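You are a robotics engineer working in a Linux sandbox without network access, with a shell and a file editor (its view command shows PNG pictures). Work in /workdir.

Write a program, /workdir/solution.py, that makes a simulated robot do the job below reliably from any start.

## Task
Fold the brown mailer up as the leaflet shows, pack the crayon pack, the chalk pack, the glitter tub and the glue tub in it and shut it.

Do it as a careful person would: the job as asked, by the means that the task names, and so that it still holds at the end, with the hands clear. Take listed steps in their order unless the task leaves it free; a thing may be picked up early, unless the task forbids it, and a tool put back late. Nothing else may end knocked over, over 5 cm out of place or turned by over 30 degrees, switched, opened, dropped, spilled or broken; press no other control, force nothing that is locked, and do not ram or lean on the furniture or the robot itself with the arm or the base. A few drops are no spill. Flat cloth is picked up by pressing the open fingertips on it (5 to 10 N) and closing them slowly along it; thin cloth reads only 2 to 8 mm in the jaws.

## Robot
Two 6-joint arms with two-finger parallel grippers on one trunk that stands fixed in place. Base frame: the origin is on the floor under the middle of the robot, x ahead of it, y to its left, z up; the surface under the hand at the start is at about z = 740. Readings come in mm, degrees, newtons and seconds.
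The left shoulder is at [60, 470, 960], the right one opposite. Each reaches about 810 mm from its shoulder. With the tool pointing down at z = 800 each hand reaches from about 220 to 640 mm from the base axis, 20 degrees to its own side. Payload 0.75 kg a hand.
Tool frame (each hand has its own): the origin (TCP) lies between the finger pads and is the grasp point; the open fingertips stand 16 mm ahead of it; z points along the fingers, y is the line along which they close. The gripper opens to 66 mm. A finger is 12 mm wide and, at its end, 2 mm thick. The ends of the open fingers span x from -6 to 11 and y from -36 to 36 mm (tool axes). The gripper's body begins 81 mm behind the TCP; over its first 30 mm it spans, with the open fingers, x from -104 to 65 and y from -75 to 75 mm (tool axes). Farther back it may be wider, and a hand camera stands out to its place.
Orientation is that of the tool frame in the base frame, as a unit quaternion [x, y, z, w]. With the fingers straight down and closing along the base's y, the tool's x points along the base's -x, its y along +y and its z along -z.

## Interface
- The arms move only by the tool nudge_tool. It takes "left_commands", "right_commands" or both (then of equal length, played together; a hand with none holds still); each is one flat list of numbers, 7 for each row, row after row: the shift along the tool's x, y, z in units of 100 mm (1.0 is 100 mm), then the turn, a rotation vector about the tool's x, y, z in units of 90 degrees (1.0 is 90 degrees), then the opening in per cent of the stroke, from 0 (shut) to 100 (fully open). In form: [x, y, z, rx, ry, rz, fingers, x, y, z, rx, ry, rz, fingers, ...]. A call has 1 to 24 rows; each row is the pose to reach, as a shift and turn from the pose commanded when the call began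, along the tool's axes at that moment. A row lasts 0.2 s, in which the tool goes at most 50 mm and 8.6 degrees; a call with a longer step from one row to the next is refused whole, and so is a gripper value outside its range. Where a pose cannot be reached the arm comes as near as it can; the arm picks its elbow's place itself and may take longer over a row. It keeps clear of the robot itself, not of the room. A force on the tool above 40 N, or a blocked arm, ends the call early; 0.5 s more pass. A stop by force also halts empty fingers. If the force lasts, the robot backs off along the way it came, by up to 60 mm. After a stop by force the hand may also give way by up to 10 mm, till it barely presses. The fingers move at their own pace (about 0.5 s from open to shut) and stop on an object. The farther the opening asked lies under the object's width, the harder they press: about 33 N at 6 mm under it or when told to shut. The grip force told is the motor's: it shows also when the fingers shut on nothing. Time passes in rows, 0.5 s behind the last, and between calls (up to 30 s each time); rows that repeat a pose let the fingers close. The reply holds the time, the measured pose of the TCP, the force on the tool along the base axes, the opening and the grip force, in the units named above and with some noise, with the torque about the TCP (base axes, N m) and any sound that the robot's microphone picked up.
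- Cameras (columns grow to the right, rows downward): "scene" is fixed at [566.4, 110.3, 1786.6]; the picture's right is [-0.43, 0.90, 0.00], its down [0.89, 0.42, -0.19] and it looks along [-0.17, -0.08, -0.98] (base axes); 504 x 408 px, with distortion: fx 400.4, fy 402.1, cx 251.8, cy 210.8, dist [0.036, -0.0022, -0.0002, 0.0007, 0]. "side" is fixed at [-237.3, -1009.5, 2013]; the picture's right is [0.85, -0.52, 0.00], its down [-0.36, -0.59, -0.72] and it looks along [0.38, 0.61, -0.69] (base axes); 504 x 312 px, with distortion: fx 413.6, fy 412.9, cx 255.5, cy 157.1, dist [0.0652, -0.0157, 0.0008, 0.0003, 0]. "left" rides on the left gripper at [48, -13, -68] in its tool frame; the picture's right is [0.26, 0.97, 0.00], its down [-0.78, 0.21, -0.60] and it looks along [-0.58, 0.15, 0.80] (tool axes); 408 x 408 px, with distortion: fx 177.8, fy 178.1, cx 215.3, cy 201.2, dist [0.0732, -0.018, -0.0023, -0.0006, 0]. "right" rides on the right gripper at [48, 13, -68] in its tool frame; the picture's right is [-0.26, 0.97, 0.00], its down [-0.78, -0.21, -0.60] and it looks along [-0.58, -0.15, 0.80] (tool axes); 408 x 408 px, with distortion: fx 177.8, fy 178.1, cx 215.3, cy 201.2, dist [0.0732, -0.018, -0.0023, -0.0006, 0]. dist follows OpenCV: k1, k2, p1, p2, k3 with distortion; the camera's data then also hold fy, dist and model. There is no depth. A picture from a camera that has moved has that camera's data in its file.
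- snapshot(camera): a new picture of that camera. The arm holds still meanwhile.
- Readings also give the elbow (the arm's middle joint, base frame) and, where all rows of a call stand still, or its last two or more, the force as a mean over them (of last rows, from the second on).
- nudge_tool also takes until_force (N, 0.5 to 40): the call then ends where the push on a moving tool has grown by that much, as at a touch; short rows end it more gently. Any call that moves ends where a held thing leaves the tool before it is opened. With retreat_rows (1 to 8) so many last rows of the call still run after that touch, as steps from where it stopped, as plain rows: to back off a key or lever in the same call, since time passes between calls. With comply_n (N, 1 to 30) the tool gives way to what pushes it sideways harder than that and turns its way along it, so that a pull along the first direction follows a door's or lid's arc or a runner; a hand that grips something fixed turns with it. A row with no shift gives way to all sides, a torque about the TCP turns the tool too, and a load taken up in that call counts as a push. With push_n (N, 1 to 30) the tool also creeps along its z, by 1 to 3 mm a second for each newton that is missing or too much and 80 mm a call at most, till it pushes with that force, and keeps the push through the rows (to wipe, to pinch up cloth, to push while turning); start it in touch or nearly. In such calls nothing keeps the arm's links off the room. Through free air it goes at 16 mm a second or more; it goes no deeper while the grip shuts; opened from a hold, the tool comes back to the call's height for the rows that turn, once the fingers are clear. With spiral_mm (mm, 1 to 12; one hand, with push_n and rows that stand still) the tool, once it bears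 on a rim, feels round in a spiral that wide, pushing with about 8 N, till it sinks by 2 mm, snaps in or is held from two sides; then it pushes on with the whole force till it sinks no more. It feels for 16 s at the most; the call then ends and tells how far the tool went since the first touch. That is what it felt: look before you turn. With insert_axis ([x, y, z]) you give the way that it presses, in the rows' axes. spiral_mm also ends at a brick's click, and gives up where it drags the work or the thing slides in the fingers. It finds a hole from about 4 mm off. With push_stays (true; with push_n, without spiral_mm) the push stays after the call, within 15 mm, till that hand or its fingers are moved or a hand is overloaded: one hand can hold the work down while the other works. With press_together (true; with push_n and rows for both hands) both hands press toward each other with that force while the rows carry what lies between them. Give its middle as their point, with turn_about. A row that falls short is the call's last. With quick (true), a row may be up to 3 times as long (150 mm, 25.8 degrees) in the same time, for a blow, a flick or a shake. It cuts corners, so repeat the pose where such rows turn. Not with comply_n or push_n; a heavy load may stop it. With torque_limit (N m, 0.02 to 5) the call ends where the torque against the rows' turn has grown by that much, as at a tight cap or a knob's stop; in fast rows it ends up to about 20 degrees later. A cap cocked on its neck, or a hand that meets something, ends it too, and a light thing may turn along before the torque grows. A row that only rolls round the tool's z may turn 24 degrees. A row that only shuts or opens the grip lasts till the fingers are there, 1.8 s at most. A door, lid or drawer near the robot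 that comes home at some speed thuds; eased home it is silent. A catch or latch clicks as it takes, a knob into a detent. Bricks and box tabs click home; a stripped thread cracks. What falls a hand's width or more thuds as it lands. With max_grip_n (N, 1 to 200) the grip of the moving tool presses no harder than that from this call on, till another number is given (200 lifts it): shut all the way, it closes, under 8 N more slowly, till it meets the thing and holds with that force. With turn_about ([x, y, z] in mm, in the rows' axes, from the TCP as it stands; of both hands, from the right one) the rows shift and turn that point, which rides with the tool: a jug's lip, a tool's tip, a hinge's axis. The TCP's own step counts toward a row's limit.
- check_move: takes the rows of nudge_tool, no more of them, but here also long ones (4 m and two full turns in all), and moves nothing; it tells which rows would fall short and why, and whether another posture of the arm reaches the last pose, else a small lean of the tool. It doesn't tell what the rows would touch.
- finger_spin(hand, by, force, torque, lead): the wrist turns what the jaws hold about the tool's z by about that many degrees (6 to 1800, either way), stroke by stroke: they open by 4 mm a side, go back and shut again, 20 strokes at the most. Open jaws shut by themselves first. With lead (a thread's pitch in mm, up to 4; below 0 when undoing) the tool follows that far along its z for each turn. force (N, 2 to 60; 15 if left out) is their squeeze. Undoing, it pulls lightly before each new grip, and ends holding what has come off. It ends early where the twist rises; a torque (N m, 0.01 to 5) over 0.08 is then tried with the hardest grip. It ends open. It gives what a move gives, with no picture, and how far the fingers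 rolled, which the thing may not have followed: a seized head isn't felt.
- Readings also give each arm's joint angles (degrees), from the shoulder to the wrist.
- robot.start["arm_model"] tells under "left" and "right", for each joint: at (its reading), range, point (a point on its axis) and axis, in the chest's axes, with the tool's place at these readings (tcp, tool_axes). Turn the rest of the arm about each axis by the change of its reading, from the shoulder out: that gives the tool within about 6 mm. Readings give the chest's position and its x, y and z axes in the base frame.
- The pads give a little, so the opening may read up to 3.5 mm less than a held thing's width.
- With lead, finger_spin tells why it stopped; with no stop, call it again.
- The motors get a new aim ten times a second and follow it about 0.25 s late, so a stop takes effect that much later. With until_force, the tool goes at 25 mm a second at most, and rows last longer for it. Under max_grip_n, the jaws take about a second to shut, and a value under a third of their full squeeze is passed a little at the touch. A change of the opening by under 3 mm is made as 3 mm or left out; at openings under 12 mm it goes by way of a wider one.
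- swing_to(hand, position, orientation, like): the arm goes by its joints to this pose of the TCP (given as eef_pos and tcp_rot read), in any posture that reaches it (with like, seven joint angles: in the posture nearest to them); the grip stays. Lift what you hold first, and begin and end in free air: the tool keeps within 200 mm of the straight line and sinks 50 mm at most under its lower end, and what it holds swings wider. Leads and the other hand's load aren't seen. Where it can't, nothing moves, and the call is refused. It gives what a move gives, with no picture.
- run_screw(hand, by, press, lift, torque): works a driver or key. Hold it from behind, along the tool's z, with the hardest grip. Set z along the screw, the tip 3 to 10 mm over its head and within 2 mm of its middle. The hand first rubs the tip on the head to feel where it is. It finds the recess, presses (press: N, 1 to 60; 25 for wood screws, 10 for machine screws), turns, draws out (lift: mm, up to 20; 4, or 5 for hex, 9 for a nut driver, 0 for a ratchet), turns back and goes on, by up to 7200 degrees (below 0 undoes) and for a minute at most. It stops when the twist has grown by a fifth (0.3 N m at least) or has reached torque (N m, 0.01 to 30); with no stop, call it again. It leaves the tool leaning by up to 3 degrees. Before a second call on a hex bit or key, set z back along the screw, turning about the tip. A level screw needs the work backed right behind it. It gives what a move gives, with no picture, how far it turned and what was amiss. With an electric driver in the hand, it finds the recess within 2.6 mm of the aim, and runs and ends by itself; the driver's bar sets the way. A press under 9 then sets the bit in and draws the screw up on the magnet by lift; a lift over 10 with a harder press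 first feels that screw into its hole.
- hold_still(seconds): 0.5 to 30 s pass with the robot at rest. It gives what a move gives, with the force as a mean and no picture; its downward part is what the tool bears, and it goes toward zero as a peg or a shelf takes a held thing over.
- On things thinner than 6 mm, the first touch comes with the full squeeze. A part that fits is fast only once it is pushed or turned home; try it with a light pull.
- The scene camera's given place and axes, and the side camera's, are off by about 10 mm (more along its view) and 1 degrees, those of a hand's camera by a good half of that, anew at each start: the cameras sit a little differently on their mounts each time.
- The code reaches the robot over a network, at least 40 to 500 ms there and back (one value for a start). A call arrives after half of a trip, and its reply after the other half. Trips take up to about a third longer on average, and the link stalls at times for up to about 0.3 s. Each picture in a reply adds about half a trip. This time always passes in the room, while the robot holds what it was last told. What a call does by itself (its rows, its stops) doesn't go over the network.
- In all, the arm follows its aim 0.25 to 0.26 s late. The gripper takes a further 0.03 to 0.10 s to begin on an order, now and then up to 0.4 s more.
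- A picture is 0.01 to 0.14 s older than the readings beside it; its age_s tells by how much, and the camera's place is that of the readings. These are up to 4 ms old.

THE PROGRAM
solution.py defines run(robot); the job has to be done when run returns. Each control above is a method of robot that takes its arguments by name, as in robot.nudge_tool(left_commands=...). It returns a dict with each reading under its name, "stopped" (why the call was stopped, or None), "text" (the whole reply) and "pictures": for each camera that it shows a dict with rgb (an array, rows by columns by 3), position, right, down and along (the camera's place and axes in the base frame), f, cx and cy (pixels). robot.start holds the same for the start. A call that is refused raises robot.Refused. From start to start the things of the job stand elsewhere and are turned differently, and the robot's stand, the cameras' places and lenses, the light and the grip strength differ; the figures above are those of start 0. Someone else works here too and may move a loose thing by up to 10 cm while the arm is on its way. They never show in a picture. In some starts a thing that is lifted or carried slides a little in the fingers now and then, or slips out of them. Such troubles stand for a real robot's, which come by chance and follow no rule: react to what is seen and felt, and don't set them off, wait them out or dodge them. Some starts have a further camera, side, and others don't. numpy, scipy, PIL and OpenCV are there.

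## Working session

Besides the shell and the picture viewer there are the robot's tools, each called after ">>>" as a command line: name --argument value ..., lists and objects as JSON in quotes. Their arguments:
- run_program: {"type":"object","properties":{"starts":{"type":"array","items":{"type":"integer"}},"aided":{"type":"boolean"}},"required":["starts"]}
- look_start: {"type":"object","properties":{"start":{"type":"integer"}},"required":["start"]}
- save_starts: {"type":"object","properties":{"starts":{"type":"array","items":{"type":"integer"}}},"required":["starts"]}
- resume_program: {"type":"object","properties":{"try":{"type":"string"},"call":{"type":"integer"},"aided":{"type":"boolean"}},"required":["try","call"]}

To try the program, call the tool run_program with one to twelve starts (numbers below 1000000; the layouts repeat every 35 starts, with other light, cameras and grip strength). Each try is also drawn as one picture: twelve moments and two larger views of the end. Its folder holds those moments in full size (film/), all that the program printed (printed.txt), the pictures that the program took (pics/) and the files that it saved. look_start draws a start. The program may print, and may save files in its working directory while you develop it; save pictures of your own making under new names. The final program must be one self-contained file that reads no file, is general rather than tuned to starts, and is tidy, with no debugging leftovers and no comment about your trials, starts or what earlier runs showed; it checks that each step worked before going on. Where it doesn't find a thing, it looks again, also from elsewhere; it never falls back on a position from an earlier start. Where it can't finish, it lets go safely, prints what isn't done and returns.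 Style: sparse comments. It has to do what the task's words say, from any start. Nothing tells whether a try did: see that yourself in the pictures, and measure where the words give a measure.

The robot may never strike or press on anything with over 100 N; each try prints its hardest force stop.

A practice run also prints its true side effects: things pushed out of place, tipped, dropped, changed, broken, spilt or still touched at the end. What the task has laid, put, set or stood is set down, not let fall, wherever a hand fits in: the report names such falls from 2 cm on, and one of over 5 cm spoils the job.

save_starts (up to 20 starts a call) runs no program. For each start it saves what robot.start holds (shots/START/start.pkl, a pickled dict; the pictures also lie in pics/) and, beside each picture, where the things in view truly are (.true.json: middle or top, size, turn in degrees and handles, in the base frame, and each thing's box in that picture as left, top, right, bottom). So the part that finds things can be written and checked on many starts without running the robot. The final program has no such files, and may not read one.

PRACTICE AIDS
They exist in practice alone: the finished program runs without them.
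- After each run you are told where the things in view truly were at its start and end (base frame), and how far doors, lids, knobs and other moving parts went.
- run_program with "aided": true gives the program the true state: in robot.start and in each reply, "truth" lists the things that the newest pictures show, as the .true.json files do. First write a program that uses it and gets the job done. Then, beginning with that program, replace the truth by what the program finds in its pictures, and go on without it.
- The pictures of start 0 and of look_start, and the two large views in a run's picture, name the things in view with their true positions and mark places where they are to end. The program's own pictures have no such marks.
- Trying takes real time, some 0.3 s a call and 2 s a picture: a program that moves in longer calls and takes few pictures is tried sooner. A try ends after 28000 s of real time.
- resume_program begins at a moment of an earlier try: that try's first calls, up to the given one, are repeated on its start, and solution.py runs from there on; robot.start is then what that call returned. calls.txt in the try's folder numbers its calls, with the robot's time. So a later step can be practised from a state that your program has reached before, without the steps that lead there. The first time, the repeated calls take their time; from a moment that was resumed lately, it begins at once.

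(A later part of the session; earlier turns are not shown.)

```bash
cd /workdir; wc -l src/*.py exp.py; cat exp.py; cat mk.sh
```

```text
  363 src/core.py
  125 src/dev.py
  488 src/prim.py
  351 src/see.py
  100 src/task.py
   30 exp.py
 1457 total
def experiment(job, tag):
    L, R = job.arms
    job.anchor(L)
    steps = ['wing A', 'wing B', 'back']
    todo = lambda name: steps.index(tag) < steps.index(name)
    if todo('wing B'):
        unpin(job, R); job.anchor(R); job.park(R, height=0)
        tow(job, L, 400, 215, 85); sync(job, 'left', 'scene', tag='turned')
        job.aside(L); pin(job, R, -1, 95, -20, 65, 16, lean=62)
        swivel(job, L, ('wing', 1), 195, (30, 45), 34, 75)
        sync(job, 'left', 'scene', tag='wing')
        squeeze(job, L, ('wing', 1), 185, (0, 15, 30))
        unpin(job, R); job.anchor(R); job.park(R, height=0)
        sync(job, 'left', 'scene', tag='wing'); ckpt(job, 'wing B')
    if todo('back'):
        tow(job, L, 390, 200, -88); job.aside(L); sync(job, 'left', 'scene', tag='turned'); ckpt(job, 'back')
    ledge(job, R)
    angles = np.r_[np.linspace(job.box.angles['lid'], 42, 8), np.linspace(48, 90, 8)]
    way = max((shut_way(job.box, angles, f) for f in (1, -1)), key=lambda w: merit(L, job.box.bent({'lid': 90}), w))
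    print(L.room(way))
    job.go(L, way[0], 0)
    job.move({L: way[1:9]}, step=15); truth(job, 'right', 'scene')
    unpin(job, R)
    for part in (way[9:12], way[12:15], way[15:]):
        job.move({L: part}, step=8); truth(job, 'right', 'scene'); show(job, L)
    ckpt(job, 'down')
    job.move({L: [(*L.aim, None, -10 * UP)]}); truth(job, 'right', 'scene'); show(job, L)
    job.move({L: [(*L.aim, None, NO_LOAD)]})
    for up in (6, 10, 30, 60):
        job.shift(L, up * UP); truth(job, 'right', 'scene')
#!/bin/bash
# mk.sh exp.py : dev build
cd /workdir; cat src/core.py src/see.py src/task.py src/prim.py src/dev.py ${1:-exp.py} > solution.py; python3 -c "import ast;ast.parse(open('/workdir/solution.py').read())"
```

```bash
cd /workdir; cat src/core.py
```

```text
"""Fold a roll-end mailer, pack four things from the tray into it and shut it.

Lengths are in mm and angles in degrees. The mailer's frame has u to its right,
v from its front wall toward the lid and w up.
"""
import re
from itertools import product

import cv2
import numpy as np
from scipy.ndimage import map_coordinates
from scipy.spatial.transform import Rotation

TABLE = 740.0
OPEN = 66.0
UP = np.array([0.0, 0.0, 1.0])
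DOWN = np.diag([-1.0, 1.0, -1.0])
UPPER_ARM, FOREARM, HAND = 305.9, 300.0, 199.7
JOINT_LOW = np.array([-170, -100, 8, -170, 6, -171])
JOINT_HIGH = np.array([170, 68.5, 174, 170, 124, 171])
FRICTION_LAG = np.array([0.1, 0.62, 0.4, 0.1, 0.1, 0.1])
JOINT_STIFFNESS = np.array([69, 265, 260, 60, 115, 60.0])
NO_LOAD = np.zeros(3)


def block(*spans):
    steps = [np.linspace(a, b, int((b - a) / 24) + 2) for a, b in spans]
    return np.stack(np.meshgrid(*steps), -1).reshape(-1, 3)


BODY = np.vstack([block((-28, 28), (-75, 75), (-110, -78)), block((28, 68), (-25, 25), (-95, -68)),
                  block((-125, -28), (-22, 22), (-150, -97)), block((-35, 35), (-30, 30), (-230, -110))])
FINGER = np.array([(x, y, 16 - h) for h in range(0, 75, 12) for x in (-0.7 - 0.365 * h, 9.3 + 0.2 * h)
                   for y in (0.1 * h, np.interp(h, (0, 36, 56, 76), (2.3, 18, 25, 28)))])


class Failed(Exception):
    pass


# ---------------------------------------------------------------- geometry

def unit(v):
    v = np.asarray(v, float)
    return v / np.linalg.norm(v)


def sin(a):
    return np.sin(np.radians(a))


def cos(a):
    return np.cos(np.radians(a))


def heading(v):
    return np.degrees(np.arctan2(v[1], v[0]))


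def wrap(a, period=360):
    return (a + period / 2) % period - period / 2


def spin(vector):
    return cv2.Rodrigues(np.radians(np.asarray(vector, float)))[0]


def rot(axis, angle):
    return spin(unit(axis) * angle)


def turn_between(a, b):
    return Rotation.from_matrix(b @ a.T).as_rotvec(degrees=True)


def tool_axes(along, closing):
    z = unit(along)
    x = unit(np.cross(closing, z))
    return np.column_stack([x, np.cross(z, x), z])


def fingertip(side=0, width=0.0):
    """The end of one finger's pad (side +-1), or the point between both, in the tool frame."""
    return np.array([4.3, side * width / 2, 16.0])


def hand_points(poses, width):
    finger = FINGER + [0, width / 2, 0]
    points = np.vstack([BODY, finger, finger * [1, -1, 1]])
    return np.vstack([p + points @ axes.T for p, axes, *_ in poses])


def put(local, point, axes):
    """The tool pose that brings a point of the tool frame to a point of the room."""
    return np.asarray(point, float) - axes @ local, axes


# ---------------------------------------------------------------- arms

class Arm:
    """One arm. Poses are true ones: the calibration and the joints' lag are allowed for here."""

    def __init__(self, name, reply):
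        self.name = name
        self.sign = -1 if name == "left" else 1
        self.shoulder = np.array([60.0, -470.0 * self.sign, 960.0])
        self.cal = np.zeros(12)
        self.mount = np.zeros(6)
        self.lag = np.column_stack([FRICTION_LAG, np.zeros(6)])
        self.lag_cov = np.array([np.diag([0.25 * b, 0.3]) ** 2 for b in FRICTION_LAG])
        self.drag = np.zeros(6)
        self.opening = OPEN
        self.read(reply)
        self.restart()

    def read(self, reply):
        get = lambda key: np.array(reply[f"{self.name}_{key}"], float)
        self.q = get("joint angles")[[0, 1, 3, 4, 5, 6]]
        self.reading = get("eef_pos"), Rotation.from_quat(get("tcp_rot")).as_matrix()
        self.force = get("wrist_force")
        self.width = float(get("grip_width"))
        self.squeeze = float(get("grip_force"))

    def restart(self):
        self.sent, self.aim, self.load = self.reading, self.pose, NO_LOAD
        self.drag[:] = 0
        self.lag[:, 1] = 0
        self.lag_cov[:, 1, 1] += 0.25

    @property
    def pose(self):
        return self.correct(self.q, *self.reading, self.cal)

    def tip(self, side=0):
        p, axes = self.pose
        return p + axes @ fingertip(side, self.width)

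    def forward(self, q):
        out = np.array([cos(q[0]), self.sign * sin(q[0]), 0])
        upper = out * sin(q[1] + 11.3) + UP * cos(q[1] + 11.3)
        fore = out * sin(q[1] + q[2]) + UP * cos(q[1] + q[2])
        pitch = spin(self.sign * fore * q[3]) @ [-out[1], out[0], 0]
        z = spin(pitch * q[4]) @ fore
        y = spin(self.sign * z * q[5]) @ pitch
        return self.shoulder + UPPER_ARM * upper + FOREARM * fore + HAND * z, tool_axes(z, y)

    def inverse(self, p, axes):
        z = axes[:, 2]
        d = p - HAND * z - self.shoulder
        span = np.linalg.norm(d)
        if not 60 < span < 603:
            return None
        corner = lambda a, b: np.degrees(np.arccos((a * a + span * span - b * b) / (2 * a * span)))
        swept = lambda a, b, about: np.degrees(np.arctan2(np.cross(a, b) @ about, a @ b))
        out = unit([d[0], d[1], 0])
        slope = np.degrees(np.arccos(d[2] / span))
        upper, lower = slope - corner(UPPER_ARM, FOREARM) - 11.3, slope + corner(FOREARM, UPPER_ARM)
        fore = out * sin(lower) + UP * cos(lower)
        pitch = unit(np.cross(fore, z))
        return np.array([self.sign * heading(d), upper, lower - upper,
                         swept(np.cross(UP, out), pitch, self.sign * fore), swept(fore, z, pitch),
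                         swept(pitch, axes[:, 1], self.sign * z)])

    def correct(self, q, p, axes, cal):
        """Where a frame on the hand truly is, given where the motors read it."""
        (p0, a0), (p1, a1), base = self.forward(q), self.forward(q + cal[:6]), spin(cal[9:])
        change = a1 @ a0.T
        return self.shoulder + cal[6:9] + base @ (p1 + change @ (p - p0) - self.shoulder), base @ change @ axes

    def solve(self, p, axes, margin=0):
        base = spin(-self.cal[9:])
        q = self.inverse(self.shoulder + base @ (p - self.shoulder - self.cal[6:9]), base @ axes)
        if q is None:
            return None
        q -= self.cal[:6]
        return q if np.all((q > JOINT_LOW + margin) & (q < JOINT_HIGH - margin)) else None

    def room(self, poses):
        """How far the worst of these poses is from a joint's limit or the robot's plate; below 0 it won't do."""
        worst = np.inf
        for p, axes, *_ in poses:
            q = self.solve(p, axes)
            if q is None:
                return -1
            body = p + BODY @ axes.T
            plate = np.maximum(body[:, 0] - 186, body[:, 2] - 842).min()
            worst = min(worst, (q - JOINT_LOW).min(), (JOINT_HIGH - q).min(), plate)
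        return worst

    def loaded(self, p, axes, load, margin=-1.5):
        """The joints' aim that holds a pose while the fingertips push with a force."""
        q = self.solve(p, axes, margin)
        if q is None or not load.any():
            return q
        tips = np.array([a + b @ fingertip() for a, b in map(self.forward, q + np.vstack([np.zeros(6), 0.01 * np.eye(6)]))])
        levers = (tips[1:] - tips[0]) / 1000 / np.radians(0.01)
        return q + np.degrees(levers @ load / JOINT_STIFFNESS)

    def commands(self, rows):
        """The poses to command, each led by the joints' friction lag, so that the hand follows the rows."""
        last, drag, out = self.loaded(*self.aim, self.load, -5), self.drag, []
        for p, axes, opening, load in rows:
            q = self.loaded(p, axes, load)
            if q is None:
                raise Failed(f"the {self.name} hand cannot reach {np.round(p)}")
            if last is not None:
                drag = np.clip(drag + (q - last) / 0.15, -1, 1)
            last = q
            out.append((*self.forward(q + self.lag[:, 0] * drag - self.lag[:, 1]), opening, drag))
        return out

    def learn_lag(self, travel):
        sent, reached = self.inverse(*self.sent), self.inverse(*self.reading)
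        if sent is None or reached is None or np.abs(reached - sent).max() > 3:
            return
        for j, error in enumerate(reached - sent):
            cov, h = self.lag_cov[j], np.array([-self.drag[j], 1.0])
            cov[1, 1] += (0.05 + min(0.3, 0.0015 * travel)) ** 2
            gain = cov @ h / (h @ cov @ h + 0.1 ** 2)
            self.lag[j] += gain * (error - h @ self.lag[j])
            cov -= np.outer(gain, h @ cov)

    def polar(self, p, axes):
        d = p - HAND * axes[:, 2] - self.shoulder
        local = rot(UP, -heading(d)) @ axes
        across = np.cross(-UP, local[:, 2])
        size = max(np.linalg.norm(across), 1e-9)
        lean = across / size * np.degrees(np.arctan2(size, -local[2, 2]))
        twist = heading((spin(-lean) @ local @ DOWN)[:, 0])
        return np.array([heading(d), np.hypot(d[0], d[1]), p[2], lean[0], lean[1], twist])

    def unpolar(self, c):
        axes = rot(UP, c[0]) @ spin([c[3], c[4], 0]) @ rot(UP, c[5]) @ DOWN
        rise, radius = c[2] - HAND * axes[2, 2] - self.shoulder[2], c[1]
        while True:
            p = self.shoulder + rot(UP, c[0]) @ [radius, 0, rise] + HAND * axes[:, 2]
            if radius < c[1] - 60 or self.solve(p, axes) is not None:
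                return p, axes
            radius -= 3

    def route(self, goal, height=0, opening=None, start=None):
        """Waypoints up to a height, round the shoulder and down to the goal."""
        start, end = self.polar(*(start or self.aim)), self.polar(*goal[:2])
        above = [np.r_[c[:2], max(c[2], height), c[3:]] for c in (start, end)]
        way = []
        for a, b in ((start, above[0]), above, (above[1], end)):
            shift = np.linalg.norm(self.unpolar(b)[0] - self.unpolar(a)[0])
            swing = abs(b[0] + b[5] - a[0] - a[5]) + np.linalg.norm(b[3:5] - a[3:5])
            n = int(np.ceil(max(shift / 36, swing / 7) - 0.01))
            way += [(*self.unpolar(a + (b - a) * i / n), opening, NO_LOAD) for i in range(1, n + 1)]
        return way[:-1] + [(*goal[:2], opening, NO_LOAD)]


def subdivide(start, way, step, turn):
    """Rows along waypoints (position, axes[, opening[, load]]); what is left out or None stays as it was."""
    p, axes, opening, load = start
    rows = []
    for waypoint in way:
        p1, axes1, opening1, load1 = (*waypoint, None, None)[:4]
        opening, load1 = opening if opening1 is None else opening1, load if load1 is None else load1
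        swing = turn_between(axes, axes1)
        n = max(1, int(np.ceil(max(np.linalg.norm(p1 - p) / step, np.linalg.norm(swing) / turn,
                                   np.linalg.norm(load1 - load) / 5))))
        rows += [(p + (p1 - p) * t, spin(swing * t) @ axes, opening, load + (load1 - load) * t)
                 for t in np.arange(1, n + 1) / n]
        p, axes, load = p1, axes1, load1
    return rows


class Rig:
    def __init__(self, robot):
        self.robot = robot
        self.left, self.right = Arm("left", robot.start), Arm("right", robot.start)
        self.arms = self.left, self.right

    def nudge(self, **arguments):
        reply = self.robot.nudge_tool(**arguments)
        for arm in self.arms:
            arm.read(reply)
        return reply

    def anchor(self, arm):
        """Nudges are relative to the last command: make that a known pose again. Needs free air."""
        p, axes = arm.sent
        q = arm.q
        reply = self.robot.swing_to(hand=arm.name, position=p.tolist(), like=[*q[:2], 0.0, *q[2:]],
                                    orientation=Rotation.from_matrix(axes).as_quat().tolist())
        arm.read(reply)

    def snapshot(self, camera):
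        return self.robot.snapshot(camera=camera)["pictures"][camera]

    def move(self, ways, step=42, turn=8, hold=1, free=False, loose=True, **options):
        """Play waypoints for one arm or both. Returns False on a force stop."""
        rows = {arm: subdivide((*arm.aim, arm.opening, arm.load), way, step, turn) for arm, way in ways.items()}
        orders = {arm: self.within_limits(arm, rows[arm]) for arm in rows}
        count = max(map(len, orders.values())) + hold
        for order in orders.values():
            order += order[-1:] * (count - len(order))
        origin = {arm: arm.aim[0] for arm in rows}
        first = 0
        while first < count:
            size = int(np.ceil((count - first) / np.ceil((count - first) / 24)))
            batch = {arm: order[first:first + size] for arm, order in orders.items()}
            reply = self.nudge(**{f"{arm.name}_commands": self.encode(arm, batch[arm]) for arm in batch}, **options)
            for arm, order in batch.items():
                arm.sent, arm.opening, arm.drag, arm.aim, arm.load = order[-1][:2], *order[-1][2:]
            slip = re.search(r"row (\d+).*left the tool", reply["stopped"] or "")
            if reply["stopped"]:
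                self.renew([arm for arm in self.arms if arm not in batch])
            if slip and loose:
                size = int(slip[1])
                for arm in batch:
                    arm.sent = arm.reading
            elif reply["stopped"] or "approached as far as" in reply["text"]:
                for arm in batch:
                    arm.restart()
                return False
            first += size
        if free:
            for arm in rows:
                arm.learn_lag(np.linalg.norm(arm.aim[0] - origin[arm]))
        return True

    def renew(self, arms):
        """A stop drops both hands' commands to where they are: give those that stood still theirs again."""
        for arm in arms:
            wanted, arm.sent = arm.sent, arm.reading
            self.nudge(**{f"{arm.name}_commands": self.encode(arm, subdivide((*arm.sent, arm.opening, NO_LOAD), [wanted], 20, 8))})
            arm.sent = wanted

    @staticmethod
    def within_limits(arm, rows):
        last, out = (*arm.sent, arm.opening, NO_LOAD), []
        for row, (p, axes, opening, drag) in zip(rows, arm.commands(rows)):
            out += [(*piece[:3], drag, row[:2], row[3]) for piece in subdivide(last, [(p, axes, opening)], 49, 8.5)]
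            last = p, axes, opening, NO_LOAD
        return out

    @staticmethod
    def encode(arm, order):
        p0, axes0 = arm.sent
        return [float(x) for p, axes, opening, *_ in order
                for x in (*axes0.T @ (p - p0) / 100, *axes0.T @ turn_between(axes0, axes) / 90, 100 * opening / OPEN)]

    def travel(self, goals, height=0, opening=None):
        ways = {arm: arm.route(goal, height, opening) for arm, goal in goals.items()}
        if not self.move(ways, hold=3, free=True):
            raise Failed("a hand was stopped on its way")

    def settle(self, arm, tolerance=0.8, tries=3):
        goal = arm.aim
        for _ in range(tries):
            if np.linalg.norm(arm.pose[0] - goal[0]) < tolerance:
                break
            arm.aim = arm.pose
            self.move({arm: [goal]}, hold=2, free=True)

    def shift(self, arm, by, opening=None, **options):
        return self.move({arm: [(arm.aim[0] + by, arm.aim[1], opening)]}, **options)

    def grip(self, arm, opening, rows=4, **options):
        return self.move({arm: [(*arm.aim, opening)]}, hold=rows, **options)
```

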